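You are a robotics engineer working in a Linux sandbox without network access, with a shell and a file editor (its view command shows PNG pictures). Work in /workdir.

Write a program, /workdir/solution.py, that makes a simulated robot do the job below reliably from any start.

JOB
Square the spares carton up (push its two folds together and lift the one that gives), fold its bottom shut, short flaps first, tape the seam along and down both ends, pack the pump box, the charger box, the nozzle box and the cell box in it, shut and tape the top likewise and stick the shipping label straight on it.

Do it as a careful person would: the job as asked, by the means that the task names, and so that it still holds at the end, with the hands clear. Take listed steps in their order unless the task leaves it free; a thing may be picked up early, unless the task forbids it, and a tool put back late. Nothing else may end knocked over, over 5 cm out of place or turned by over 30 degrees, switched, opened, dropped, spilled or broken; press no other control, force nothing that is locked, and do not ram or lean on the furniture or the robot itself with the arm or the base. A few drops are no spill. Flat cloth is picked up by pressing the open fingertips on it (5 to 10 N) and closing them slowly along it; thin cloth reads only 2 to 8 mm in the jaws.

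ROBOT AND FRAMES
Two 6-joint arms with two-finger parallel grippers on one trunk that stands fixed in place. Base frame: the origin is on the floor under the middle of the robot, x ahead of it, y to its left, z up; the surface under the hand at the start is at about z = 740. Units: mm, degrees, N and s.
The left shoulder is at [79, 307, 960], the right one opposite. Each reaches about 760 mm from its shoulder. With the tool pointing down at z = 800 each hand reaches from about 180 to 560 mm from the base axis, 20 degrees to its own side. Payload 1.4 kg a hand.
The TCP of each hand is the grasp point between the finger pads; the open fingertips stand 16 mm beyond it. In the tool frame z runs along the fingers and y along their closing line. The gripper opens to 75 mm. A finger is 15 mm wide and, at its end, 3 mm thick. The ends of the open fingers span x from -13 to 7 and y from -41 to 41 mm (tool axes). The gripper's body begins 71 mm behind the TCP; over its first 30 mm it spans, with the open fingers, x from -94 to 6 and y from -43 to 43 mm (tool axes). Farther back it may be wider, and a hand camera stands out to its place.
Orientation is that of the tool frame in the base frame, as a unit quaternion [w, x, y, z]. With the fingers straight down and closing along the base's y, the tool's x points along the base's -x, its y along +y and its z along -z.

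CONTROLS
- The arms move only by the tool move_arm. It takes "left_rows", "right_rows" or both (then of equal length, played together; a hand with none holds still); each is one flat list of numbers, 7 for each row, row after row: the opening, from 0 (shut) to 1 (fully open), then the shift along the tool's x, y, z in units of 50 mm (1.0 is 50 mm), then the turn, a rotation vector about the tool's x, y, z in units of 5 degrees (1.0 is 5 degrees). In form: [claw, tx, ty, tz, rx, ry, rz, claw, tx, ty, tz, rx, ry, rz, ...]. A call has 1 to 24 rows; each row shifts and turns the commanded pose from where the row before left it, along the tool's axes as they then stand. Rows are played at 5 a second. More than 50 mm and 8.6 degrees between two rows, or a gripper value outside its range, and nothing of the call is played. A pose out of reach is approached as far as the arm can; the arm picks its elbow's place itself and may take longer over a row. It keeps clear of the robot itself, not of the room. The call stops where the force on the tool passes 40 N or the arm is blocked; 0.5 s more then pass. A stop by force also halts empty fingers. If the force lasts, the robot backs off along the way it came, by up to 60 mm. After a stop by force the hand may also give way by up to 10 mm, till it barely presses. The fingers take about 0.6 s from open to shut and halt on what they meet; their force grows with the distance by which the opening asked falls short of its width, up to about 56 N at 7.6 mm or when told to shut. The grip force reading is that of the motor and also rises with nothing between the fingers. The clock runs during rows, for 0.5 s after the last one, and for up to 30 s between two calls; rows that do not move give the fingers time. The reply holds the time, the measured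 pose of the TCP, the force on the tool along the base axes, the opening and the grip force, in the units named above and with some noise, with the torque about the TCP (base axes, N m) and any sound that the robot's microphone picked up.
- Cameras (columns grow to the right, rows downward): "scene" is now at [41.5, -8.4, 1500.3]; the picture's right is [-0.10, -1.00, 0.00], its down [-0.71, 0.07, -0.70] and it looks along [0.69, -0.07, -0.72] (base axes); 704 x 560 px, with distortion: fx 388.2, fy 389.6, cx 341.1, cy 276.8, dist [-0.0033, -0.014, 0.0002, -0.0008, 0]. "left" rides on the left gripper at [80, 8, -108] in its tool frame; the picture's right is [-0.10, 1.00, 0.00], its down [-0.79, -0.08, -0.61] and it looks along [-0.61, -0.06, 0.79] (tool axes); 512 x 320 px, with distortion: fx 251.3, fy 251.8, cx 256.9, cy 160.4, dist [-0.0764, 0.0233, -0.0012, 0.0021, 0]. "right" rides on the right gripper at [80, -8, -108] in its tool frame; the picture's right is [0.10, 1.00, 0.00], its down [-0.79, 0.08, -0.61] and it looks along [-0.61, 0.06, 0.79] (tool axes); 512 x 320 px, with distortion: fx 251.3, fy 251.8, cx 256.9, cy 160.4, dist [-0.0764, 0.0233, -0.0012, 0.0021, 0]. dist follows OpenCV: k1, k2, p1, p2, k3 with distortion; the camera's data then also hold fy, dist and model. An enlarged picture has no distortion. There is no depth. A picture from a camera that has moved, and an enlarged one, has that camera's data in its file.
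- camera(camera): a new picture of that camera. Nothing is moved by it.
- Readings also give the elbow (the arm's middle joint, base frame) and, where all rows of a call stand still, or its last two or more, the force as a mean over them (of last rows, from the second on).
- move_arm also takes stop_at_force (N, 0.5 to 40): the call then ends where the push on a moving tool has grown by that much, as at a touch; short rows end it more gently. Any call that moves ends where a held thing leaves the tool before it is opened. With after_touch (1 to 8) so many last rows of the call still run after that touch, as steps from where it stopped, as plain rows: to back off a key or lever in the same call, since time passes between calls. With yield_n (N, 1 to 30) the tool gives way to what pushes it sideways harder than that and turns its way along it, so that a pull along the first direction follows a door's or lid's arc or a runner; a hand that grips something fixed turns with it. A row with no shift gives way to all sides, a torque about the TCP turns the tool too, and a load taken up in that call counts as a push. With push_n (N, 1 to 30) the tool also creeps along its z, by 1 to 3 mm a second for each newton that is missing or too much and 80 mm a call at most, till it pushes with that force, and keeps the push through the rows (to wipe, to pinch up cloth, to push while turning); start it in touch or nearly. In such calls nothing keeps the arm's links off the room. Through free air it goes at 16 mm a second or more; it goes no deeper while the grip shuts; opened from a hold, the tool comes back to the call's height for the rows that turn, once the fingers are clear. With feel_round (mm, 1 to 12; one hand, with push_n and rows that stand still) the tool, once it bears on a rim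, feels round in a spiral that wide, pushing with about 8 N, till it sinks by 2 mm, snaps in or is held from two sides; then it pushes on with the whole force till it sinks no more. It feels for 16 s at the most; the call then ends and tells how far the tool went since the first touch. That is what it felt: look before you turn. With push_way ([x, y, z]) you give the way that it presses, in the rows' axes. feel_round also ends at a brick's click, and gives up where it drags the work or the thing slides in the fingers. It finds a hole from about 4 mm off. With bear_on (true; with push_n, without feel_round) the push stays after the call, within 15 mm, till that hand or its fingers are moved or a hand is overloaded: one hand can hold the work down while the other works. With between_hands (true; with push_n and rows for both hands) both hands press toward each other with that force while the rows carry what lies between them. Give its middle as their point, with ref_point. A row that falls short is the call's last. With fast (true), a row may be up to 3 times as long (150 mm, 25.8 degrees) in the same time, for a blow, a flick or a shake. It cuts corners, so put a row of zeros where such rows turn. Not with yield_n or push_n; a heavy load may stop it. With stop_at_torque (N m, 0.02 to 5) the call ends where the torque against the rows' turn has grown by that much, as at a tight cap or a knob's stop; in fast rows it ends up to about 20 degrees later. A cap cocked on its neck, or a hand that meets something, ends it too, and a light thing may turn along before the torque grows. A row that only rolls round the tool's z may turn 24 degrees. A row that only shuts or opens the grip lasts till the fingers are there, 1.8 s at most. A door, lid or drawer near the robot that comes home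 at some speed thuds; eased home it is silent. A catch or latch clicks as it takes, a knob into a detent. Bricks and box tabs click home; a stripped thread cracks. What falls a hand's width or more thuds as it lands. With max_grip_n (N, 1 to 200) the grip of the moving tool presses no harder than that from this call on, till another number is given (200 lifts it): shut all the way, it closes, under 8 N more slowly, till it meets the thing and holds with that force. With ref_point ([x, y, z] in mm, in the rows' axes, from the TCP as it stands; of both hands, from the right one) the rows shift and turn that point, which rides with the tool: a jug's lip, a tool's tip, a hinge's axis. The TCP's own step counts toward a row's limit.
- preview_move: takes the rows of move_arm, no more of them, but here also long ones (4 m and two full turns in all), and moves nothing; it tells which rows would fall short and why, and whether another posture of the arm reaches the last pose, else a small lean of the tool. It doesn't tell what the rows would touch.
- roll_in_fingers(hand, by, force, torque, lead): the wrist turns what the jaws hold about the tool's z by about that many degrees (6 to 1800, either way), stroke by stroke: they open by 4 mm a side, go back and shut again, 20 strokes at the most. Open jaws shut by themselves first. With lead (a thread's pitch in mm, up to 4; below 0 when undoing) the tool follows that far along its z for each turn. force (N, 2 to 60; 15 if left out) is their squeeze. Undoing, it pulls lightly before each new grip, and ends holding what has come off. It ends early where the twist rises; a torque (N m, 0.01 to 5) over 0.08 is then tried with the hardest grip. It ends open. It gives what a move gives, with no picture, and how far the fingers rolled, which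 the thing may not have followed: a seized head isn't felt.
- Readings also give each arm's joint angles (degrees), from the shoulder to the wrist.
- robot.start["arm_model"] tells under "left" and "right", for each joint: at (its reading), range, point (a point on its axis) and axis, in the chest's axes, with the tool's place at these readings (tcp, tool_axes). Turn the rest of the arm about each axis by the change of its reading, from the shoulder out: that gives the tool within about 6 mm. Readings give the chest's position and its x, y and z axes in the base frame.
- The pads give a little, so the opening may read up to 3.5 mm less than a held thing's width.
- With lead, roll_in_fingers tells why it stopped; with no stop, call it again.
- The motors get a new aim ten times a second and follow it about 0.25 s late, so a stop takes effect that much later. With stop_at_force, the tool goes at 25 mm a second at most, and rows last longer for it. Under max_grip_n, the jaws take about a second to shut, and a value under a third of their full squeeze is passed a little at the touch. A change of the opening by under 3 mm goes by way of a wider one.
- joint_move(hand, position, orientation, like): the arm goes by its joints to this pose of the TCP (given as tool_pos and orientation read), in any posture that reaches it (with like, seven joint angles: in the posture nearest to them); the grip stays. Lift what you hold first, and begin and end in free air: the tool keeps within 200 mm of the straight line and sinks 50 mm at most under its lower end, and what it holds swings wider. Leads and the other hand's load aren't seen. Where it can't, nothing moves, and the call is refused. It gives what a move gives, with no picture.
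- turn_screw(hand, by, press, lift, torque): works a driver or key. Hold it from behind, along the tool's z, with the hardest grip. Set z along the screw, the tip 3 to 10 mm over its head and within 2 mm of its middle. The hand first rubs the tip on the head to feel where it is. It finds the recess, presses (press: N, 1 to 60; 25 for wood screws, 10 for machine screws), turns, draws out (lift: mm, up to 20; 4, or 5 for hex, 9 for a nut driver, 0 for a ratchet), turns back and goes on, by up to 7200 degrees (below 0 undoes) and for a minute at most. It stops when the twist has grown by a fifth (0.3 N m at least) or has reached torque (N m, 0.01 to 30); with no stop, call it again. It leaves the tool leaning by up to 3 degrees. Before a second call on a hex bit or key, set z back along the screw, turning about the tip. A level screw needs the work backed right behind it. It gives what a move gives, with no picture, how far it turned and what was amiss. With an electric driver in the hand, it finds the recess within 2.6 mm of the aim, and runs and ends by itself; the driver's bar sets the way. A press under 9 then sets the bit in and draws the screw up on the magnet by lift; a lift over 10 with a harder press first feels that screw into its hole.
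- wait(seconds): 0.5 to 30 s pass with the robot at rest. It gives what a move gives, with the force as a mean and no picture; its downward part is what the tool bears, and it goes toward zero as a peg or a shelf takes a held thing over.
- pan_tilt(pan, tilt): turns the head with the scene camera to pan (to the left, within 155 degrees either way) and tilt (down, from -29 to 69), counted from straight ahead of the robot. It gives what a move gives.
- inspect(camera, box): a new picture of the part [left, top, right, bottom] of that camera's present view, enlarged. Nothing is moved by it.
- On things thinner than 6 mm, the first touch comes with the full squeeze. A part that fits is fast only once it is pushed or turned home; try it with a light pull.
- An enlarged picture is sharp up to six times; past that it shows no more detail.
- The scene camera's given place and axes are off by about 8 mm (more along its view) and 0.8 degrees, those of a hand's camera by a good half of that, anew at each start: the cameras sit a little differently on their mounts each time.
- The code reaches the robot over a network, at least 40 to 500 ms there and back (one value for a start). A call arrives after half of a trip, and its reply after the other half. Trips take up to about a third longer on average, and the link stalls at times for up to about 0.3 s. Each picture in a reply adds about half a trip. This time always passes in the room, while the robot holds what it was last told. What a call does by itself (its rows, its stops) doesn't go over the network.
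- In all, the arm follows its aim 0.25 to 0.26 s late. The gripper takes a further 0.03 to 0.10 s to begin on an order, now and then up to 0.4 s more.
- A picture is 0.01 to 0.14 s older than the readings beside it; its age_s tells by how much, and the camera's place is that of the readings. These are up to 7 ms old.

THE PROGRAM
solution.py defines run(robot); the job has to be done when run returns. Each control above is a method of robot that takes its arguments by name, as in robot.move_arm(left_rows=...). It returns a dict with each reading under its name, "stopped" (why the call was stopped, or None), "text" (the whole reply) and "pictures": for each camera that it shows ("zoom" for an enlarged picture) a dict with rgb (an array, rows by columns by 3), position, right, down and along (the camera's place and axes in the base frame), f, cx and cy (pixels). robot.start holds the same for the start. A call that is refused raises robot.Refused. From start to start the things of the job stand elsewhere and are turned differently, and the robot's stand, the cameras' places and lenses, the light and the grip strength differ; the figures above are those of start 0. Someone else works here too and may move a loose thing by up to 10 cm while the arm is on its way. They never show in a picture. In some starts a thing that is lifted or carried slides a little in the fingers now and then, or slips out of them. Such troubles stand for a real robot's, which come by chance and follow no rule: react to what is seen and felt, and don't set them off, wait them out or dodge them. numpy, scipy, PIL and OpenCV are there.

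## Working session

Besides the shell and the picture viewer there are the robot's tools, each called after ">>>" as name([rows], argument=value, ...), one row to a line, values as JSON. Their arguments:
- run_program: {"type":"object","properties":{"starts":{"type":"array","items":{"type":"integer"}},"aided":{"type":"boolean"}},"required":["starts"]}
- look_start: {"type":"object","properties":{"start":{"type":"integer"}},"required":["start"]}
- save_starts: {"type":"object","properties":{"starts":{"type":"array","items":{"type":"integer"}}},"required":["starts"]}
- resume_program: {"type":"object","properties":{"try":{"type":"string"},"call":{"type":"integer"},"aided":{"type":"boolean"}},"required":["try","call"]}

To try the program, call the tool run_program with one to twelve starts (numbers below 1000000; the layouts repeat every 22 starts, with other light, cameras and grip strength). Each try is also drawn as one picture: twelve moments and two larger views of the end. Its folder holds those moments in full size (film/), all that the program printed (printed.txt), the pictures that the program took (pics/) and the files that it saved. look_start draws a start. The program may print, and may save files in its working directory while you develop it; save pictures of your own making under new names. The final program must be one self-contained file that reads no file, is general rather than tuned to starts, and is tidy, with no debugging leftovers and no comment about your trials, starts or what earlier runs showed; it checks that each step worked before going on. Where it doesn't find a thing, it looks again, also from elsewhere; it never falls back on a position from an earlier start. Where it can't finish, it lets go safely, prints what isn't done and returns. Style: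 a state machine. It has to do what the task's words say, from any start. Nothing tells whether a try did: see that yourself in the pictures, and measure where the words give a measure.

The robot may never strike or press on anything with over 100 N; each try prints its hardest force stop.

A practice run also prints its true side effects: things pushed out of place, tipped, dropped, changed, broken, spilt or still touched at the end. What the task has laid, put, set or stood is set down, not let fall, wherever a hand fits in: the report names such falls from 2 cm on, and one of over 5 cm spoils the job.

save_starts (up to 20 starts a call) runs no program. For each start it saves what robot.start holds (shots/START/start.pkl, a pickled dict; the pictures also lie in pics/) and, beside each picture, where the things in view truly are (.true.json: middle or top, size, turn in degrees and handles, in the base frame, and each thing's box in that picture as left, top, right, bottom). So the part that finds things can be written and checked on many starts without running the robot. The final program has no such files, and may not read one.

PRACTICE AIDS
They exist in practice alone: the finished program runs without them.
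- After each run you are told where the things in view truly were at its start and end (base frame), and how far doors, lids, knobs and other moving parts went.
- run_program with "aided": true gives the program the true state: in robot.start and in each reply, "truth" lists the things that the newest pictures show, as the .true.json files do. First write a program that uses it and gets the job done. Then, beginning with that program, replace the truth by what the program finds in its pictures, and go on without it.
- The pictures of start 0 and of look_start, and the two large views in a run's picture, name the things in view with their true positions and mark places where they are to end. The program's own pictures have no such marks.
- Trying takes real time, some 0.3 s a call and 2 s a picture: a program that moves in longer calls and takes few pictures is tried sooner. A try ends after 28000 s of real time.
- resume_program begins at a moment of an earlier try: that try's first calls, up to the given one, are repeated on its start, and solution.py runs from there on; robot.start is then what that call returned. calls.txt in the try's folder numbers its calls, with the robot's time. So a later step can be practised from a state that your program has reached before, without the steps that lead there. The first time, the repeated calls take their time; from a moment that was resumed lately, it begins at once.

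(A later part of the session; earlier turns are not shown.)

```bash
cd /workdir; grep -n "def \|^class " src/6_job.py; sed -n 1,330p src/6_job.py
```

```text
39:class Roller:
42:    def __init__(self, body, carton, grip=TAPING_GRIP):
47:    def path(self, stations):
57:    def go(self, stations):
75:    def trace(self, station):
79:class InTheWay(Trouble):
82:    def __init__(self, name, balls):
87:class Job:
90:    def __init__(self, robot):
104:    def run(self):
109:    def step(self, state):
130:    def done(self, step):
133:    def give_up(self):
143:    def come_clear(self):
161:    def lay_leftovers(self):
174:    def room(self, but=None):
180:    def need_room(self, plans, limit=ROOMY, but=None):
190:    def may_move(self, name):
193:    def travel(self, arm, goal, but=None, pace=40.0):
202:    def approach(self, arm, goal):
208:    def look_round(self):
213:    def look_at(self, name, loose=()):
226:    def park(self, *arms):
232:    def backed_off(self, arm, q, away, blocks, opening=None):
241:    def pair(self, what, left, right, left_choices=None, right_choices=None, swivel=(24, 24)):
258:    def note(self, what, plans):
261:    def engage(self, plans, away=(), but=None):
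272:    def play(self, plans, what, steps=None, pace=8.0):
282:    def let_go(self, away):
288:    def feel_table(self, postures):
298:    def start(self):
307:    def survey(self):
319:    def calibrate_in_air(self):
329:    def calibrate_on_table(self):
339:    def postures_in_sight(self, arm, tips, berth, steepest=0):
353:    def show(self, arm, postures, count, on_table):
370:    def sink(self, arm, q):
380:    def work_spot(self, but=None):
391:    def at_the_folds(self, tube, aside, angle, squeeze, room=()):
400:    def plan_squeeze(self, tube, aside, but=None):
414:    def pop_open(self):
433:        def posture(angle, squeeze, back=0.0):
439:        def go_through(angles, squeezes, pace):
476:    def stop_at_foot(self, tubes, aside):
485:    def raise_walls(self):
494:        def plan(shove, aside):
521:    def square(self):
528:    def overbend(self):
538:        def plan(shove, aside):
569:    def plan_carry(self, start, end, rolls, ends):
598:    def carry(self, plans, result):
609:    def stand(self):
620:    def lay_down(self):
631:    def fetch_back(self):
645:    def fold_pair(self, sides, up, moment, angle):
655:        def plan(aside):
676:    def press_along(self, plans):
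704:    def fold_short(self):
713:    def crease_short(self):
752:    def fold_long(self):
775:    def swivel_goal(self):
780:    def swivel_carton(self, yaw):
800:    def grip_cost(self, arm, name, thing, grip):
806:    def take(self, arm, name, grip):
819:    def close_on(self, arm, held):
829:    def forget(self, arm):
833:    def release(self, arm, play):
836:    def lay(self, arm, place, check=True):
849:    def pack(self):
869:    def bring_nearer(self, name, grips):
879:    def packing_grips(self, name):
882:    def lane(self, name):
887:    def leaning(self, place):
894:    def way_in(self, grip, place):
914:    def go_in(self, way):
919:    def go_down(self, way, offset):
933:    def come_out(self, way):
938:    def set_in(self, name, way, offset):
946:    def centre_pump(self):
973:    def make_room(self):
997:    def make_way(self, name, balls):
1006:        def crowding(places):
1013:    def free_room(self, name, balls):
1019:    def ferry(self, name, wish):
1050:    def drag_box(self, name):
1062:    def drag(self, name, point, shift, force):
1078:    def gun_cost(self, gun, grip):
1081:    def gun_aside(self, avoid):
1096:    def gun_rest(self):
1108:    def move_gun(self, goal):
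1117:    def fetch_gun(self):
1127:    def tape(self):
1159:    def put_gun_down(self):
1165:    def check_tape(self):
1175:    def put_gun_back(self):
1182:    def plan_taping(self, carton):
1210:    def fetch_label(self):
1240:    def stick_label(self):
1250:        def plan(aside):
1273:    def press_label(self):
1294:    def check_label(self):
1299:    def trace(self, *words):
1303:def total_cost(plans):
1307:def roomiest(plan, variants):
# ---------------------------------------------------------------------------------------------- the job

PARKED = vec(-75, -25, 140, 0, 90, 0)  # both arms stand aside like this, out of the head camera's way
TABLE = Block(vec(600, 0, TABLE_Z - 40), EYE, vec(430, 1200, 40))
ROOMY = 6.0  # a plan that costs more than this is not tried
CARRY_YAW, TAPING_YAW = 2.0, 33.0  # how the carton is turned for lifting it, and for taping it
SELF_GUARD = 36.0  # how much farther the robot itself keeps a forearm from the other hand
MOST_VISITS = 25
CREASE_HEIGHTS = (8.5, 7.0, 9.5, 5.5)  # of the right fingertip over the table, when its corner meets the crease
RUN_UP = {"left": 0.0, "right": 32.0}  # from where each fingertip is set down to where it squeezes the flat carton
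FOLD_SHARES = (0, 0.1, 0.21, 0.34, 0.5, 0.67, 0.84, 1)
STEPS = ("square the carton up", "fold the bottom shut", "tape the bottom", "pack the boxes", "fold the top shut",
         "tape the top", "stick the label on")
AFTER_TROUBLE = {"pop_open": "square", "raise_walls": "square", "overbend": "square", "tape": "put_gun_down"}
Held = namedtuple("Held", "name grip origin")

# Where each box is set down: how far across the carton, and on what height. The first two are then pushed to
# the walls, where the hand itself is too wide to set them.
LANES = {"pump": (10, 0), "charger": (-22, 0), "nozzle": (5, -2), "cell": (5, 26)}
WRIST_LANE = -26.0  # the hand leans so that the wrist keeps to this lane, with its motor short of the far flap
LABEL_ASIDE = 43.0  # from the seam
PINCH = 17.0  # how much of the label lies between the fingers

# The roller's way over the carton: its place along the seam and above the top, the gun's forward tilt,
# and the roller's push along the seam and upward.
IN_SIGHT = [(-160, 80, 10, 0, 0)]
AT_THE_START = [(-160, -50, -25, 0, 0)]
UP_THE_END = [(-132, up, -25, 5.2, 0) for up in (-50, -50, -33, -16)]
ON_TO_THE_TOP = [(-140, -6, -25, 0, 0), (-140, 21, -22, 0, 0), (-108, 23, -8, 0, 0), (-108, 11, 0, 0, -5),
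                 (-108, 11, 0, 0, -7.5), (-80, 11, 0, 0, -7.5), (-50, 11, 0, 0, -7.5)]
ALONG_THE_TOP = [(-15, 11, 0, 0, -7.5), (20, 11, 5, 0, -7.5), (55, 11, 15, 0, -7.5), (85, 11, 29, 0, -7.5),
                 (105, 11, 41, 0, -7)]
OVER_THE_END = [(110, 17, 45, 0, 0), (143, 15, 50, 0, 0), (144, -13, 53, 0, 0)]
DOWN_THE_END = [(132, up, 53, -5.2, 0) for up in (-13, -13, -32, -50)]
CUTTING = [(133, -50, 45, -4, 0), (135, -50, 35, -3, 0), (138, -50, 25, -2, 0)]
OFF_THE_END = [(150, -44, 30, 0, 0), (170, 0, 30, 0, 0), (160, 60, 20, 0, 0)]


class Roller:
    """Takes the gun's roller over a carton, and learns on the way where that really is."""

    def __init__(self, body, carton, grip=TAPING_GRIP):
        self.body, self.arm, self.carton, self.grip = body, body.right, carton, grip
        self.shift = np.zeros(3)  # from where the carton is seen to where it is felt, in its own axes
        self.aim_off = np.zeros(3)  # what makes up for the arm's sag and friction

    def path(self, stations):
        """The arm's joints for some stations, without and with the push."""
        arm, carton, free, pressing = self.arm, self.carton, [], []
        for along, up, tilt, *push in stations:
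            axes = taping_axes(carton.along, tilt)
            roller = carton.top + carton.axes @ (vec(0, along, up) + self.shift + self.aim_off)
            free.append(arm.joints(*self.grip.tool_pose(roller - axes @ ROLLER, axes)))
            pressing.append(free[-1] + arm.give(free[-1], roller, carton.axes @ vec(0, *push)))
        return np.array(free), np.array(pressing)

    def go(self, stations):
        """Goes through stations; tells whether tape was heard being laid."""
        self.body.sounds, touches = "", 0
        for station in stations:
            free, pressing = self.path([station])
            self.body.move({self.arm: self.arm.bearing(free) + pressing - free}, pace=8.0, settle=1)
            centre, axes = self.grip.thing_pose(*self.arm.pose())
            miss = (centre + axes @ ROLLER - self.carton.top) @ self.carton.axes - vec(0, *station[:2]) - self.shift
            pushing = np.sign(vec(0, *station[3:]))
            touches += pushing.any()
            if miss @ pushing < 18:  # else it has run over an edge
                self.shift += (0.8 if touches < 3 else 0.25) * miss * np.abs(pushing)
            self.aim_off -= 0.5 * miss.clip(-12, 12) * (pushing == 0)
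            self.trace(station)
            if np.abs(miss * (pushing == 0)).max() > 28:
                raise Trouble("the gun is held up")
        return "rip" in self.body.sounds

    def trace(self, station):
        pass


class InTheWay(Trouble):
    """The gun or a box lies where the hands, given as balls, have to go."""

    def __init__(self, name, balls):
        super().__init__(f"the {name} is in the way")
        self.name, self.balls = name, balls


class Job:
    """The state machine: each state does one step and names the next."""

    def __init__(self, robot):
        self.body = Body(robot)
        self.left, self.right = self.body.arms
        self.eyes = Eyes(self.body)
        self.carton = self.gun_home = self.label = self.leaflet = self.table = self.spot = None
        self.lying = {}  # the gun and the boxes, as long as they lie on the table
        self.lost = set()  # those of them that have to be looked for anew
        self.packed = {}
        self.label_slant = 0.0  # how the fingers are turned on the label
        self.held = {}  # for each hand that holds something
        self.rest = dict.fromkeys(self.body.arms, PARKED)
        self.to_do = list(STEPS)
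        self.visits = Counter()

    def run(self):
        state = self.start
        while state:
            state = self.step(state)

    def step(self, state):
        """Runs one state. After trouble the hands come clear and the state looks and tries again."""
        name = state.__name__
        self.visits[name] += 1
        if self.visits[name] > MOST_VISITS:
            return self.give_up()
        try:
            if self.lying and state != self.survey:
                self.look_round()
                self.lay_leftovers()
            try:
                return state()
            except InTheWay as trouble:
                print(f"{name}: {trouble}")
                self.make_way(trouble.name, trouble.balls)
                return state
        except (Trouble, self.body.robot.Refused) as trouble:
            print(f"{name}: {trouble}")
            self.come_clear()
            return getattr(self, AFTER_TROUBLE.get(name, name))

    def done(self, step):
        self.to_do = list(STEPS[STEPS.index(step) + 1:])

    def give_up(self):
        """Lays down what the hands hold and tells what is left undone."""
        for arm, held in list(self.held.items()):
            try:
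                self.lay(arm, held.origin, check=False)
            except Trouble as trouble:
                print(f"the {held.name} is still in the {arm.name} hand: {trouble}")
        self.come_clear()
        print("Not done: " + "; ".join(self.to_do))

    def come_clear(self):
        """Takes the push off, draws the hands back and parks them; what has slipped from them counts as lost."""
        for arm, held in list(self.held.items()):
            if arm.width < held.grip.width - 6:
                self.forget(arm)
                self.lying[held.name] = held.origin
                self.lost.add(held.name)
        busy = [arm for arm in self.body.arms if np.abs(arm.told - self.rest[arm]).max() > 8]
        for arm in busy:
            self.body.reset(arm)
        for arm in busy:
            try:
                back = UP - arm.pose()[1][:, 2]
                self.body.move({arm: arm.bearing(arm.nudged(arm.read, back * 30))}, pace=10.0)
                self.park(arm)
            except Trouble as trouble:
                print(f"the {arm.name} arm did not come clear: {trouble}")

    def lay_leftovers(self):
        """Lays down what a hand was carrying when trouble came."""
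        if self.left in self.held:
            name, _, origin = self.held[self.left]
            self.ferry(name, lambda places: np.linalg.norm(places.centre - origin.centre, axis=-1) / 200)
        if self.right in self.held and self.held[self.right].name != "gun":
            self.lay(self.right, self.held[self.right].origin)
            self.park()
        if self.right in self.held and self.held[self.right].grip in CARRYING_GRIPS:
            self.move_gun(self.gun_rest())

    # ---- the room, and getting about in it

    def room(self, but=None):
        """Everything that stands about, apart from the carton and from the thing named."""
        beside = Block(vec(500, self.table[1, 1] + 325, TABLE_Z), EYE, vec(330, 300, 50))  # whatever lies next to the table
        blocks = [TABLE, beside] + leaflet_blocks(*self.leaflet) + [feeder_block(self.label)]
        return blocks + [block for name, thing in self.lying.items() if name != but for block in blocks_of(thing)]

    def need_room(self, plans, limit=ROOMY, but=None):
        """Makes sure that plans are roomy enough to be tried."""
        gaps = {name: min(arm.clearance(plan.free, blocks_of(thing), opening=0).min() for arm, plan in plans.items())
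                for name, thing in self.lying.items() if name != but}
        tightest = min(gaps, key=gaps.get, default=None)
        if tightest and gaps[tightest] < (4 if total_cost(plans) < limit else 12) and self.may_move(tightest):
            raise InTheWay(tightest, thinned(np.vstack([arm.balls(plan.free, 0)[0] for arm, plan in plans.items()])))
        if total_cost(plans) > limit:
            raise Trouble("no room for the hands")

    def may_move(self, name):
        return self.visits["moving the " + name] < 3 and not self.held

    def travel(self, arm, goal, but=None, pace=40.0):
        """Takes one arm to goal through free air."""
        other = self.body.other(arm)
        blocks = self.room(but) + self.carton.blocks()
        way = arm.route(goal, blocks, other.balls()[0])
        if way is None:
            raise Trouble(f"no way for the {arm.name} arm")
        self.body.move({arm: arm.bearing(way)}, pace=pace if arm.load is NO_LOAD else 25.0)

    def approach(self, arm, goal):
        """Takes one arm close to the things, and makes sure that none has been moved meanwhile."""
        self.travel(arm, goal)
        for name in self.eyes.missing(self.lying | {"carton": self.carton}):
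            raise Trouble(f"the {name} is no longer where it was")

    def look_round(self):
        for name in self.lost.union(self.eyes.missing(self.lying | {"carton": self.carton})):
            self.look_at(name)
            self.lost.discard(name)

    def look_at(self, name, loose=()):
        """Finds the carton, the gun or a box where it is now; loose names the flaps to be measured."""
        if name == "carton":
            standing = isinstance(self.carton, Carton)
            self.carton = self.eyes.carton(self.carton, loose) if standing else self.eyes.tube(self.carton)
            return self.carton
        if name == "gun":
            self.lying[name] = self.eyes.gun(self.lying.get(name))
        else:
            others = [self.carton] + [self.lying[key] for key in self.lying if key == "gun"]
            self.lying[name] = self.eyes.box(name, self.lying.get(name), others)
        return self.lying[name]

    def park(self, *arms):
        """An empty hand goes aside; one that holds something goes back to where it lifted that."""
        for arm in arms or self.body.arms:
            if np.abs(arm.told - self.rest[arm]).max() > 8:
                self.travel(arm, self.rest[arm])

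    def backed_off(self, arm, q, away, blocks, opening=None):
        """The roomiest posture a little way back from a touch."""
        back = -arm.pose(q)[1][:, 2]
        shifts = [unit(way) * far for way in (away, away + back, away + UP, away + back + UP, 3 * away + back)
                  for far in (18, 30, 45)]
        choices = np.array([move(q, shift) for move in (arm.shifted, arm.nudged) for shift in shifts])
        gained, bent = (arm.tip(choices) - arm.tip(q)) @ away, np.abs(choices - q).max(1)
        return choices[np.argmin(arm.cost(choices, choices, blocks, opening=opening) + 3 * np.exp(-gained / 6) + bent / 300)]

    def pair(self, what, left, right, left_choices=None, right_choices=None, swivel=(24, 24)):
        """Plans both hands' touches so that they keep clear of each other; whichever first is better."""
        jobs = {self.left: (left, left_choices, swivel[0]), self.right: (right, right_choices, swivel[1])}
        best = None
        for first, second in (self.body.arms, self.body.arms[::-1]):
            touches, choices, turn_limit = jobs[first]
            plans = {first: first.plan(touches, choices, swivel=turn_limit)}
            others = [thinned(first.balls(q, touch.opening)[0]) for q, touch in zip(plans[first].free, touches)]
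            touches, choices, turn_limit = jobs[second]
            plans[second] = second.plan(touches, choices, others, turn_limit)
            if best is None or total_cost(plans) < total_cost(best):
                best = plans
            if total_cost(best) < 1:
                break
        self.what = what
        return best

    def note(self, what, plans):
        pass

    def engage(self, plans, away=(), but=None):
        """Brings the hands to just short of their first touch, then on to it."""
        self.note(getattr(self, "what", ""), plans); self.what = ""
        self.need_room(plans, but=but)
        for arm, plan in plans.items():
            touch = plan.touches[0]
            arm.opening = arm.width = touch.opening
            way = away[arm] if arm in away else -touch.into
            self.approach(arm, self.backed_off(arm, plan.free[0], way, touch.blocks, touch.opening))
        self.body.move({arm: plan.free[0] for arm, plan in plans.items()}, pace=8.0)

    def play(self, plans, what, steps=None, pace=8.0):
        """Makes the planned touches, or those of them that steps numbers, one after the other."""
        for k in steps or range(len(next(iter(plans.values())).free)):
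            aims = {}
            for arm, plan in plans.items():
                arm.opening, give = plan.touches[k].opening, plan.pressing[k] - plan.free[k]
                aims[arm] = plan.free[k] + give * WRIST_GIVE / max(WRIST_GIVE, abs(give[3]))
            self.body.move(aims, pace=pace)
            self.trace(what, k)

    def let_go(self, away):
        """Takes the push off and backs each hand off, in the direction given for it."""
        self.body.move({arm: arm.read for arm in away}, pace=10.0, settle=1)
        blocks = self.room() + self.carton.blocks()
        self.body.move({arm: self.backed_off(arm, arm.told, way, blocks) for arm, way in away.items()}, pace=10.0)

    def feel_table(self, postures):
        """Sets the fingertips on the table; tells the postures in which they rest there."""
        down = {arm: arm.shifted(q, UP * (TABLE_Z + 2 - arm.tip(q)[2])) for arm, q in postures.items()}
        self.body.move({arm: arm.shifted(q, UP * 12) for arm, q in down.items()}, pace=10.0, settle=0)
        self.body.move({arm: q + arm.give(q, arm.pose(q)[0], -UP * 2.5) for arm, q in down.items()}, pace=3.0)
        self.trace("table", *(arm.tip()[2] for arm in down))
        return {arm: arm.read for arm in down}

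    # ---- the states

    def start(self):
        """Parks the hands, shut, where they hide nothing."""
        self.body.move({arm: arm.told for arm in self.body.arms}, settle=0)
        for arm in self.body.arms:
            self.body.reset(arm)
            arm.opening = 0.0
        self.body.move(dict.fromkeys(self.body.arms, PARKED), pace=40.0)
        return self.survey

    def survey(self):
        """Finds everything on the table; anew after each stage of the calibration."""
        self.leaflet, self.table = self.eyes.table()
        self.label = self.eyes.label(self.label)
        for name in ("carton", "gun", *BOX_SIZES):
            self.look_at(name)
        if not self.eyes.sightings:
            return self.calibrate_in_air
        if not any(sighting[-1] for sighting in self.eyes.sightings):
            return self.calibrate_on_table
        return self.square

    def calibrate_in_air(self):
        """Shows each hand's fingertips to the camera in many postures."""
        chance = np.random.default_rng(self.visits["calibrate_in_air"])
        for arm in self.body.arms:
            low, high = vec(300, -220 + 200 * arm.side, 890), vec(600, 240 + 120 * arm.side, 1000)
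            self.show(arm, self.postures_in_sight(arm, chance.uniform(low, high, (3000, 3)), 50), 14, False)
        if self.eyes.calibrate() < 18:
            raise Trouble("the camera and the arms do not agree")
        return self.survey

    def calibrate_on_table(self):
        """Shows the fingertips as they rest on the table, which ties the camera and the arms to its height."""
```

```bash
cd /workdir; sed -n 330,800p src/6_job.py
```

```text
        """Shows the fingertips as they rest on the table, which ties the camera and the arms to its height."""
        chance, (near, far) = np.random.default_rng(self.visits["calibrate_on_table"]), self.table
        spots = np.column_stack([chance.uniform(near + 20, far - 20, (90000, 2)), np.full((90000, 2), (TABLE_Z, 0))])
        spots = spots[gaps_to_blocks(spots, self.room()[1:] + self.carton.blocks()) > 25, :3]
        for arm in self.body.arms:
            self.show(arm, self.postures_in_sight(arm, spots, 16, 55), 4, True)
        self.eyes.calibrate()
        return self.survey

    def postures_in_sight(self, arm, tips, berth, steepest=0):
        """Roomy postures with the fingertips at some of these points, where the camera sees them from the side."""
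        axes = arm.any_axes(arm.base + AHEAD)
        axes = axes[-axes[:, 2, 2] >= cos_sin(steepest)[1]]
        swing = np.degrees(np.arctan2(*(tips - arm.base).T[1::-1]))
        axes = yawed(swing) @ axes[np.random.default_rng(0).integers(len(axes), size=len(tips))]
        q, sight = arm.joints(tips - axes @ FINGERTIP, axes), unit(self.eyes.wide.place - tips)
        able = (arm.play_left(q) > 12) & (q[:, 3] > -35) & (np.abs((sight * axes[..., 2]).sum(1)) < 0.72)
        q, tips, sight = q[able][:2500], tips[able][:2500], sight[able][:2500]
        balls, need = arm.balls(q, 0.0)
        apart = np.linalg.norm(np.cross(balls[..., :3] - tips[:, None], sight[:, None]), axis=-1) - balls[..., 3]
        q = q[(apart[:, need > 0.6].min(1) > 24) & (arm.clearance(q, [TABLE]) > 14)]
        return q[arm.berth(q, self.room()[1:] + self.carton.blocks(), self.body.other(arm).balls()[0]) > berth]

    def show(self, arm, postures, count, on_table):
        """Gathers count sightings of the fingertips, in postures as unlike each other as may be."""
        picks = [0][:len(postures)]
        while len(picks) < min(2 * count, len(postures)):
            picks.append(cdist(postures * JOINT_TRAVEL, postures[picks] * JOINT_TRAVEL).min(1).argmax())
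        first, spare, seen = list(postures[picks[:count]]), list(postures[picks[count:]]), 0
        while seen < count and first + spare:
            q = first.pop(cdist([arm.read], first).argmin()) if first else spare.pop(0)
            if on_table:
                self.approach(arm, arm.shifted(q, UP * 40))
                seen += self.sink(arm, q) and self.eyes.sight(arm, True)
                self.body.move({arm: arm.shifted(q, UP * 40)})
            else:
                self.travel(arm, q)
                seen += self.eyes.sight(arm)
        self.park(arm)

    def sink(self, arm, q):
        """Lowers the fingertips from above q until they sink no further; tells whether that happened."""
        height = math.inf
        for depth in range(0, 31, 7):
            self.body.move({arm: arm.shifted(q, -UP * depth)}, pace=6.0)
            if height - arm.tip()[2] < 2:
                return True
            height = arm.tip()[2]
        return False

    def work_spot(self, but=None):
        """Where the carton is to stand: short of the leaflet, between the boxes (but one) and the gun."""
        x = np.clip(420, self.leaflet[0] - 235, self.leaflet[0] - 195)
        for y in range(-150, -330, -10):
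            ring = Carton(x, y, TAPING_YAW, True).blocks()
            corners = np.vstack([box_corners(self.lying[name]) for name in BOX_SIZES if name != but])
            if gaps_to_blocks(np.column_stack([corners, 0 * corners[:, 0]]), ring).min() > 25 \
                    and y + 100 < corners[:, 1].min():
                break
        return vec(x, y)

    def at_the_folds(self, tube, aside, angle, squeeze, room=()):
        """The touches that push the folds together while the right one is lifted to angle."""
        fold = tube.foot + tube.along * (HALF_LENGTH - 1) + tube.ahead * aside - UP
        lifted = tube.bent(angle).on_wall(-1, 168)[0] + tube.ahead * aside + UP * CREASE_HEIGHTS[0]
        line = unit(fold - lifted)
        hold = -tube.along * squeeze * (line @ tube.along) - UP * np.clip(squeeze * 0.5, 1.5, 8)
        return {self.left: Touch(fold, -tube.along, hold, room, how=ANYHOW),
                self.right: Touch(lifted, tube.along, line * squeeze, room, how=ANYHOW)}

    def plan_squeeze(self, tube, aside, but=None):
        """The fingertips lead with their lower corners: a push that misses the creases only locks the walls."""
        room = self.room(but)[1:] + [TABLE._replace(centre=TABLE.centre - UP * 2)]
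        first, last = (self.at_the_folds(tube, aside, *numbers, room) for numbers in ((0, 17), (60, 3)))
        plans = {}
        for arm, slants, rolls in ((self.left, (22, 28, 33), (15, 25)), (self.right, (28, 35), (5, 15, 25))):
            way, choices = first[arm].into, []
            for slant, roll, forward, sign in itertools.product(slants, rolls, range(0, 46, 5), (1, -1)):
                fingers = turn(tube.along, -forward) @ (way * math.tan(math.radians(slant)) - UP)
                choices.append(tool_axes(fingers, way * sign) @ yawed(-arm.side * roll))
            run_up = first[arm]._replace(point=first[arm].point - way * RUN_UP[arm.name])
            plans[arm] = arm.plan([run_up, first[arm], last[arm]], np.array(choices), swivel=0)
        return plans

    def pop_open(self):
        """The left fingertip stands on the table; the right one pushes the carton against it and lifts its fold."""
        tube, body, left, right, options = self.carton.bent(0, -10), self.body, self.left, self.right, []
        for but, aside in itertools.product([None] + list(filter(self.may_move, self.lying)), (0, -34, 34, -68, 68)):
            if not options or min(option[0] for option in options) > 2.5 + 2 * bool(but):
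                plans = self.plan_squeeze(tube, aside, but)
                options.append((total_cost(plans) + 2 * bool(but), aside, plans))
        _, aside, plans = min(options, key=lambda option: option[0])
        self.note("pop %d" % aside, plans)
        self.need_room(plans, 2 * ROOMY)
        for arm, plan in plans.items():
            arm.opening = 0.0
            self.approach(arm, arm.shifted(plan.free[0], UP * 40))
        resting = self.feel_table({arm: plan.free[0] for arm, plan in plans.items()})
        height = right.tip()[2] + CREASE_HEIGHTS[self.visits["squeezing"] % len(CREASE_HEIGHTS)]
        higher = height - TABLE_Z - CREASE_HEIGHTS[0]
        self.visits["squeezing"] += 1
        self.lost.update(BOX_SIZES)

        def posture(angle, squeeze, back=0.0):
            touches = self.at_the_folds(tube, aside, angle, squeeze)
            lift = touches[right]._replace(point=touches[right].point + UP * higher - tube.along * back)
            return {left: resting[left] + left.give(resting[left], left.tip(resting[left]), touches[left].force),
                    right: right.touching(lift, right.pose(plans[right].free[0])[1])[1]}

        def go_through(angles, squeezes, pace):
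            steps = [posture(*numbers) for numbers in zip(angles, squeezes)]
            body.move({arm: [step[arm] for step in steps] for arm in plans}, pace=pace, jolts=0)
            self.trace("pop", angles[-1], max(squeezes), body.span(), right.tip()[2] - height)
            return body.span()

        for _ in range(3):
            body.move(posture(0, 0, RUN_UP["right"]), pace=6.0, settle=1)
            go_through((0, 0), (0, 3), 5.0)
            miss = height - right.tip()[2]
            if abs(miss) < 1.3:
                break
            higher += 0.7 * np.clip(miss, -4, 4)
        flat = go_through((0, 0), (6, 9), 6.0)
        if flat < 2 * (HALF_LENGTH + HALF_WIDTH) - 30:
            raise Trouble("a finger has slipped off its fold")
        for hardest in (14, 20):
            angles = range(0, 31, 6)
            if go_through(angles, np.interp(angles, (12, 30), (hardest, 11)), 12.0) < flat - 6:
                break
            go_through((15, 0), (9, 9), 12.0)
        else:
            go_through((0,), (0,), 10.0)
            raise Trouble("the creases do not give")
        for angle, squeeze in ((36, 11.0), (42, 10.0), (48, 9.0), (54, 8.0), (60, 3.0)):
            if right.push(right.tip()) @ unit(self.left.tip() - right.tip()) < 0.6 * squeeze:
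                break
            go_through((angle,), (squeeze,), 10.0)
        go_through((min(60, angle + 9),), (3,), 12.0)
        body.wait(4)
        go_through((20,), (0,), 10.0)
        self.carton = tube.bent(20)
        body.move({left: left.shifted(resting[left], UP * 12), right: right.told}, pace=10.0, settle=0)
        body.move({arm: arm.shifted(arm.told, UP * 25 + tube.along * arm.side * 35) for arm in plans}, pace=10.0)
        self.park()
        return self.square

    def stop_at_foot(self, tubes, aside):
        """The touches of the left fingertip as a stop at the foot of the walls, while they pass through tubes."""
        touches = []
        for tube in tubes:
            steep = np.interp(tube.angle, (40, 60), (0, 1))
            foot = tube.foot + tube.along * (HALF_LENGTH + 1) + tube.ahead * aside + UP * 2 + tube.slope() * 9 * steep
            touches.append(Touch(foot, -tube.along, -tube.along * 2 - UP * 2.5 * (1 - steep), self.room() + tube.blocks()))
        return touches

    def raise_walls(self):
        """The edge of the right fingers pushes the top fold toward the left finger, till the walls lean over that.

        Where the boxes leave the left hand too little room, it shoves the carton away from them meanwhile.
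        """
        tube, room = self.carton, self.room()
        angles = np.linspace(tube.angle - 4, 112, 9)
        pushes = [turn(tube.ahead, max(-23, 8 - 0.42 * angle)) @ tube.along for angle in angles]

        def plan(shove, aside):
            tubes = [tube.bent(angle, np.interp(angle, (45, 100), (0, shove))) for angle in angles]
            options = []
            for forward in (0, 15, 30, 45):
                downs = [turn(push, -forward) @ np.cross(push, tube.ahead) for push in pushes]
                edge = []
                for bent, push, down in zip(tubes, pushes, downs):
                    fold = bent.on_wall(-1, 2 * HALF_WIDTH + CARD / 2)[0] + tube.ahead * aside
                    tip = fold + down * np.clip(fold[2] - TABLE_Z - 12, 8, 28) - push * 6
                    edge.append(Touch(tip, np.zeros(3), push * (2.5 if bent.angle < 60 else 1.8), room, how=ANYHOW))
                choices = [tool_axes(down, np.cross(down, push))[None] for push, down in zip(pushes, downs)]
                options.append((self.right.plan(edge, choices).cost + forward / 200, edge, choices))
            _, edge, choices = min(options, key=lambda option: option[0])
            return self.pair("raise", self.stop_at_foot(tubes, aside), edge, None, choices), tubes

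        plans, tubes = roomiest(plan, itertools.product((30, 70, 110), (0, -34, 34)))
        self.engage(plans, {self.right: UP * 0.5 - tube.along})
        self.play(plans, "raise")
        self.body.wait(6)
        back = [self.right.shifted(q, tubes[-1].foot - bent.foot) for q, bent in zip(plans[self.right].free, tubes)
                if bent.angle > 70][::-1]
        self.body.move({self.left: [plans[self.left].free[-1]] * len(back), self.right: back}, pace=8.0)
        self.carton = tubes[-1].bent(60)
        self.let_go({self.left: tube.along, self.right: UP * 0.5 - tube.along})
        self.park()
        return self.square

    def square(self):
        """Chooses the next step by how far the carton stands open."""
        tube = self.look_at("carton")
        if tube.angle > 85 or tube.shut:
            return self.stand
        return self.pop_open if tube.angle < 5 else self.raise_walls if tube.angle < 45 else self.overbend

    def overbend(self):
        """The right fingers straddle the top fold and bend the walls so far past square that they spring back to it.

        Once the walls lean over, pressing down bends them on, and the left finger is no longer needed as a stop.
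        """
        tube, room = self.carton, self.room()
        angles = [tube.angle, *np.linspace(tube.angle, 103, 5), 114, 125, 135, 135, 122, 108, 94]
        downs = [0, *np.linspace(0.5, 4, 5), 4, 4, 4, 7, 2, 1, 0]
        pushes = [0, 1.5, 2, 2, 2, 1.5, 1, 1, 1, 2, 0, 0, 0]

        def plan(shove, aside):
            shoves = np.interp(range(len(angles)), (1, 5), (0, shove))
            tubes, fork, choices = [tube.bent(*numbers) for numbers in zip(angles, shoves)], [], []
            for bent, down, push in zip(tubes, downs, pushes):
                on_wall = bent.on_wall(-1, 2 * HALF_WIDTH - 29)[0] + tube.ahead * aside
                on_top = bent.foot + bent.slope() * 2 * HALF_WIDTH - tube.along * (HALF_LENGTH - 29) + UP * CARD / 2
                across = on_top + tube.ahead * aside - on_wall
                into = unit(np.cross(across, tube.ahead))
                fork.append(Touch(on_wall + across / 2, into, tube.along * push - UP * down, room + bent.blocks(),
                                  np.linalg.norm(across) + (0 if fork else 16), how=ANYHOW))
                choices.append(np.array([tool_axes(turn(across, forward) @ into, across * sign)
                                         for forward in range(-60, 61, 10) for sign in (1, -1)]))
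            stop = self.stop_at_foot(tubes[:6] + tubes[5:6] * 7, aside)
            return self.pair("square", stop, fork, None, choices, (24, 11)), tubes

        to_the_spot = np.clip(tube.foot[1] - self.work_spot()[1], -60, 0)
        plans, tubes = roomiest(plan, itertools.product(to_the_spot + vec(0, 30, 60, 90), (0, -30, 30)))
        self.engage(plans)
        self.play(plans, "square", range(6))
        self.carton = tubes[5]
        del plans[self.left]
        self.let_go({self.left: tube.along})
        self.park(self.left)
        self.play(plans, "square", range(6, 10))
        self.body.wait(6)
        self.play(plans, "square", range(10, 13))
        self.carton = tubes[-1]
        self.let_go({self.right: UP - tube.along})
        self.park()
        return self.square

    def plan_carry(self, start, end, rolls, ends):
        """Holds the carton by its end walls and moves it from start to end, rolling it about its length.

        start and end are (middle, yaw); ends tells how far it reaches below and above its middle at roll 0.
        The left hand's open fingertips turn it; the right hand's shut ones are the pivot.
        """
        count = 2 + int(max(abs(rolls[1] - rolls[0]) / 15, abs(end[1] - start[1]) / 12))
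        poses = [(start[0], start[1], rolls[0])]
        for share in np.linspace(0, 1, count):
            roll = rolls[0] + (rolls[1] - rolls[0]) * share
            c, s = cos_sin(roll)
            middle = start[0] + (end[0] - start[0]) * share
            middle[2] = TABLE_Z + max(ends[0] * c, -ends[1] * c) + (HALF_WIDTH + CARD / 2) * abs(s) + 20
            poses.append((middle, start[1] + (end[1] - start[1]) * share, roll))
        poses.append((end[0] - UP * 3, end[1], rolls[1]))
        spins = [across + off for across in (90, 270) for off in range(-45, 46, 15)]
        spin, tilt = np.array(list(itertools.product(spins, range(-40, 41, 8)))).T
        room, touches, choices = self.room(), {self.left: [], self.right: []}, []
        for middle, yaw, roll in poses:
            axes = yawed(yaw) @ turn(LEFT, roll)
            hull = Block(middle + axes[:, 2] * (ends[1] - ends[0]) / 2, axes,
                         vec(HALF_WIDTH, HALF_LENGTH, sum(ends) / 2) + CARD / 2)
            for arm, opening in ((self.left, 72.0), (self.right, 0.0)):
                into = -axes[:, 1] * arm.side
                touches[arm].append(Touch(middle - into * hull.half[1], into, into * 6.5 + UP * 0.6, room + [hull],
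                                          opening, how=GRIPPING))
            choices.append(axes @ turn(LEFT, spin) @ turn(UP, tilt) @ tool_axes(-LEFT, UP))
        return self.pair("carry", touches[self.left], touches[self.right], choices, swivel=(8, 24))

    def carry(self, plans, result):
        self.engage(plans)
        for k in range(len(plans[self.left].free)):
            self.play(plans, "carry", [k], pace=10.0)
            if not 215 < self.body.span() < 285:
                raise Trouble("the carton is not between the hands")
        self.carton = result
        self.body.move({arm: plan.free[-1] for arm, plan in plans.items()}, pace=8.0)
        self.let_go({arm: result.along * arm.side for arm in plans})
        self.park()

    def stand(self):
        """Rolls the lying carton's near end up."""
        tube = self.look_at("carton")
        if not tube.shut:
            self.done("square the carton up")
            self.spot = self.work_spot()
        result = Carton(*self.spot, CARRY_YAW, not tube.shut)
        self.carry(self.plan_carry((tube.middle(), tube.yaw), (result.centre, result.yaw), (-90, 0),
                                    (HALF_HEIGHT + FLAP * result.stilts, HALF_HEIGHT + FLAP)), result)
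        return self.pack if tube.shut else self.fold_short

    def lay_down(self):
        """Rolls the taped bottom away from the robot, which is half of turning the carton over."""
        carton = self.look_at("carton")
        if abs(carton.yaw - CARRY_YAW) > 8:
            self.swivel_carton(CARRY_YAW)
            return self.lay_down
        result = Tube(*self.spot, CARRY_YAW, 90, shut=True)
        self.carry(self.plan_carry((carton.centre, carton.yaw), (result.middle(), result.yaw), (0, 90),
                                    (HALF_HEIGHT + FLAP, HALF_HEIGHT)), result)
        return self.square

    def fetch_back(self):
        """Lifts the standing carton back to its spot if it has strayed from that; tells whether it has."""
        carton = self.carton
        if np.linalg.norm(carton.centre[:2] - self.spot) < 45 or self.visits["fetching the carton back"] >= 6:
            return False
        self.visits["fetching the carton back"] += 1
        if abs(carton.yaw - CARRY_YAW) > 12:
            self.swivel_carton(CARRY_YAW)
        else:
            result = carton.moved(*self.spot, CARRY_YAW)
            self.carry(self.plan_carry((carton.centre, carton.yaw), (result.centre, result.yaw), (0, 0),
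                                       (carton.centre[2] - TABLE_Z, HALF_HEIGHT + FLAP)), result)
        return True

    def fold_pair(self, sides, up, moment, angle):
        """Folds two facing flaps inward together, so that their pushes cancel; tells whether neither was caught.

        A flap that is ahead of the other is the weaker one, so it is pushed nearer its hinge.
        """
        carton, room = self.carton, self.room()
        sides = dict(zip(self.body.arms, sides))
        least = min(carton.flaps[side] for side in sides.values())
        ups = {side: max(38, up - 0.6 * (carton.flaps[side] - least)) for side in sides.values()}

        def plan(aside):
            touches = {arm: [] for arm in sides}
            for share in FOLD_SHARES:
                bent = carton.folded(**{side: carton.flaps[side] + (angle - carton.flaps[side]) * share for side in ups})
                for arm, side in sides.items():
                    point, into = bent.on_flap(side, ups[side], aside)
                    force = into * moment / ups[side] * 1000 * min(1, 0.15 + share * 4)
                    touches[arm].append(Touch(point, into, force, room + bent.blocks()))
            return self.pair("fold", touches[self.left], touches[self.right]), aside

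        plans, _ = roomiest(plan, zip((0, 30, -30)))
        self.engage(plans)
        done, caught = self.press_along(plans)
        if FOLD_SHARES[done] == 1:
            self.body.wait(5)
        self.body.move({arm: plan.free[done // 2:done + 1][::-1] for arm, plan in plans.items()}, pace=10.0)
        self.carton = carton.folded(**{side: max(carton.flaps[side], 0.6 * angle * FOLD_SHARES[done]) for side in ups})
        self.let_go({arm: -plan.touches[done // 2].into for arm, plan in plans.items()})
        self.park()
        return not caught

    def press_along(self, plans):
        """Plays touches, pushing harder where a fingertip lags and bringing it back where it slides.

        Tells the last touch that was tried, and whether a fingertip was held up there.
        """
        extra, aim_off = dict.fromkeys(plans, 0.0), dict.fromkeys(plans, np.zeros(3))
        for k in range(1, len(plans[self.left].free)):
            for _ in range(4):
                aims, lags, slides = {}, [], []
                for arm, plan in plans.items():
                    touch = plan.touches[k]
                    give = arm.give(plan.free[k], touch.point, touch.force + touch.into * extra[arm])
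                    aims[arm] = arm.nudged(plan.free[k], aim_off[arm]) + give * min(1, (WRIST_GIVE + 1.5) / abs(give[3]))
                self.body.move(aims, pace=8.0)
                for arm, plan in plans.items():
                    miss, into = arm.tip(plan.free[k]) - arm.tip(), plan.touches[k].into
                    slide = miss - into * (miss @ into)
                    extra[arm] = np.clip(extra[arm] + miss @ into / 5, -3, 6)
                    aim_off[arm] = (aim_off[arm] + 0.7 * slide).clip(-22, 22)
                    lags.append(miss @ into)
                    slides.append(np.linalg.norm(slide))
                self.trace("fold", k, *lags, *slides)
                if max(lags) < 6 and max(slides) < 6:
                    break
            if max(lags) > 15 or max(slides) > 18:
                break
        return k, max(lags) > 15

    def fold_short(self):
        carton = self.look_at("carton", SHORT_FLAPS)
        if self.fetch_back():
            return self.fold_short
        if min(carton.flaps[side] for side in SHORT_FLAPS) < 45:
            self.fold_pair(SHORT_FLAPS, 60, 0.22, 110)
            return self.fold_short
        return self.crease_short

    def crease_short(self):
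        """Pinches a short flap against its wall, far past shut, so that it springs back to shut."""
        carton = self.look_at("carton", SHORT_FLAPS)
        springy = [(arm, side) for arm, side in zip(self.body.arms, SHORT_FLAPS) if carton.flaps[side] < 82]
        if not springy:
            return self.fold_long
        arm, side = springy[0]
        middle, out, half = carton.hinge(side)
        choices = []
        for lean, forward, sign in itertools.product((15, 20, 25, 30), range(-60, 61, 10), (1, -1)):
            c, s = cos_sin(lean)
            closing = -out * c + UP * s
            choices.append(tool_axes(turn(closing, forward) @ (-out * s - UP * c), closing * sign))
        first = min(carton.flaps[side], 85)
        stages = [(first, 58, 75), ((first + 107) / 2, 58, 70), (107, 55, 62), (125, 51, 50), (137, 47, 40),
                  (152, 42, 24)]
        best = None
        for aside, sign in itertools.product((0, 25, 45), (1, -1)):
            touches = []
            for angle, up, opening in stages:
                bent = carton.folded(**{side: angle})
                blocks = self.room() + [block for block, name in zip(bent.blocks(), list(SIDES) * 2) if name != side]
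                touches.append(Touch(bent.on_flap(side, up, aside)[0], -UP, -UP * 3, blocks, opening, sign, ANYHOW))
            plan = arm.plan(touches, np.array(choices[sign < 0::2]), swivel=0)
            if best is None or plan.cost + aside / 200 < best[0]:
                best = plan.cost + aside / 200, plan
        plan = best[1]
        self.what = "crease"
        self.engage({arm: plan})
        self.play({arm: plan}, "crease", pace=6.0)
        self.body.wait(6)
        for k in (3, 1):
            arm.opening = plan.touches[k].opening
            self.body.move({arm: plan.free[k]}, pace=8.0)
        self.carton = carton.folded(**{side: 90})
        self.body.move({arm: arm.shifted(arm.told, -arm.pose(plan.free[0])[1][:, 2] * 50)})
        self.park(arm)
        return self.crease_short

    def fold_long(self):
        """Turns the carton to where both hands have room for taping, and folds the long flaps."""
        carton = self.look_at("carton", LONG_FLAPS)
        if self.fetch_back():
            return self.fold_long
        if self.plan_taping(carton)[0] > 2:
            yaws = np.arange(22, 44, 2.5)
            costs = [min(self.plan_taping(carton.moved(*self.swivel_goal(), yaw))[0], 50) for yaw in yaws]
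            best = yaws[1 + np.convolve(costs, (1, 2, 1), "valid").argmin()]
            if abs(best - carton.yaw) > 3 + self.visits["fold_long"] / 4:
                self.swivel_carton(best)
                return self.fold_long
        if min(carton.flaps[side] for side in LONG_FLAPS) < 38:
            if self.fold_pair(LONG_FLAPS, 64, 0.52, 84):
                return self.fold_long
            print("a long flap catches on a short one")
            self.look_at("carton", LONG_FLAPS)
            self.swivel_carton(CARRY_YAW)
            self.carton = self.carton.folded(**dict.fromkeys(SHORT_FLAPS, 66))
            return self.crease_short
        self.done("fold the bottom shut" if carton.stilts else "fold the top shut")
        return self.fetch_gun

    def swivel_goal(self):
        """As near its spot as the carton gets by being pushed lengthwise."""
        centre, along = self.carton.centre[:2], self.carton.along[:2]
        return centre + along * np.clip((self.spot - centre) @ along, -50, 50)

    def swivel_carton(self, yaw):
        """Turns the carton on the table by pushing its end walls near opposite corners."""
        carton, room, touches = self.carton, self.room(), {self.left: [], self.right: []}
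        shift, yaw = self.swivel_goal() - carton.centre[:2], yaw + np.clip((yaw - carton.yaw) / 8, -3, 3)
        for share in np.linspace(0, 1, 4):
            moved = carton.moved(*(carton.centre[:2] + shift * share), carton.yaw + (yaw - carton.yaw) * share)
            for arm in touches:
                into = -moved.along * arm.side
                point = moved.centre - into * (HALF_LENGTH + CARD / 2) + UP * 22
                point -= moved.across * arm.side * math.copysign(52, yaw - carton.yaw)
                touches[arm].append(Touch(point, into, into * 0.3, room + moved.blocks()))
        plans = self.pair("swivel", touches[self.left], touches[self.right])
        self.engage(plans)
        self.play(plans, "swivel")
        self.carton = moved
        self.let_go({arm: moved.along * arm.side for arm in plans})
        self.park()

    # ---- taking things up and putting them down

    def grip_cost(self, arm, name, thing, grip):
```

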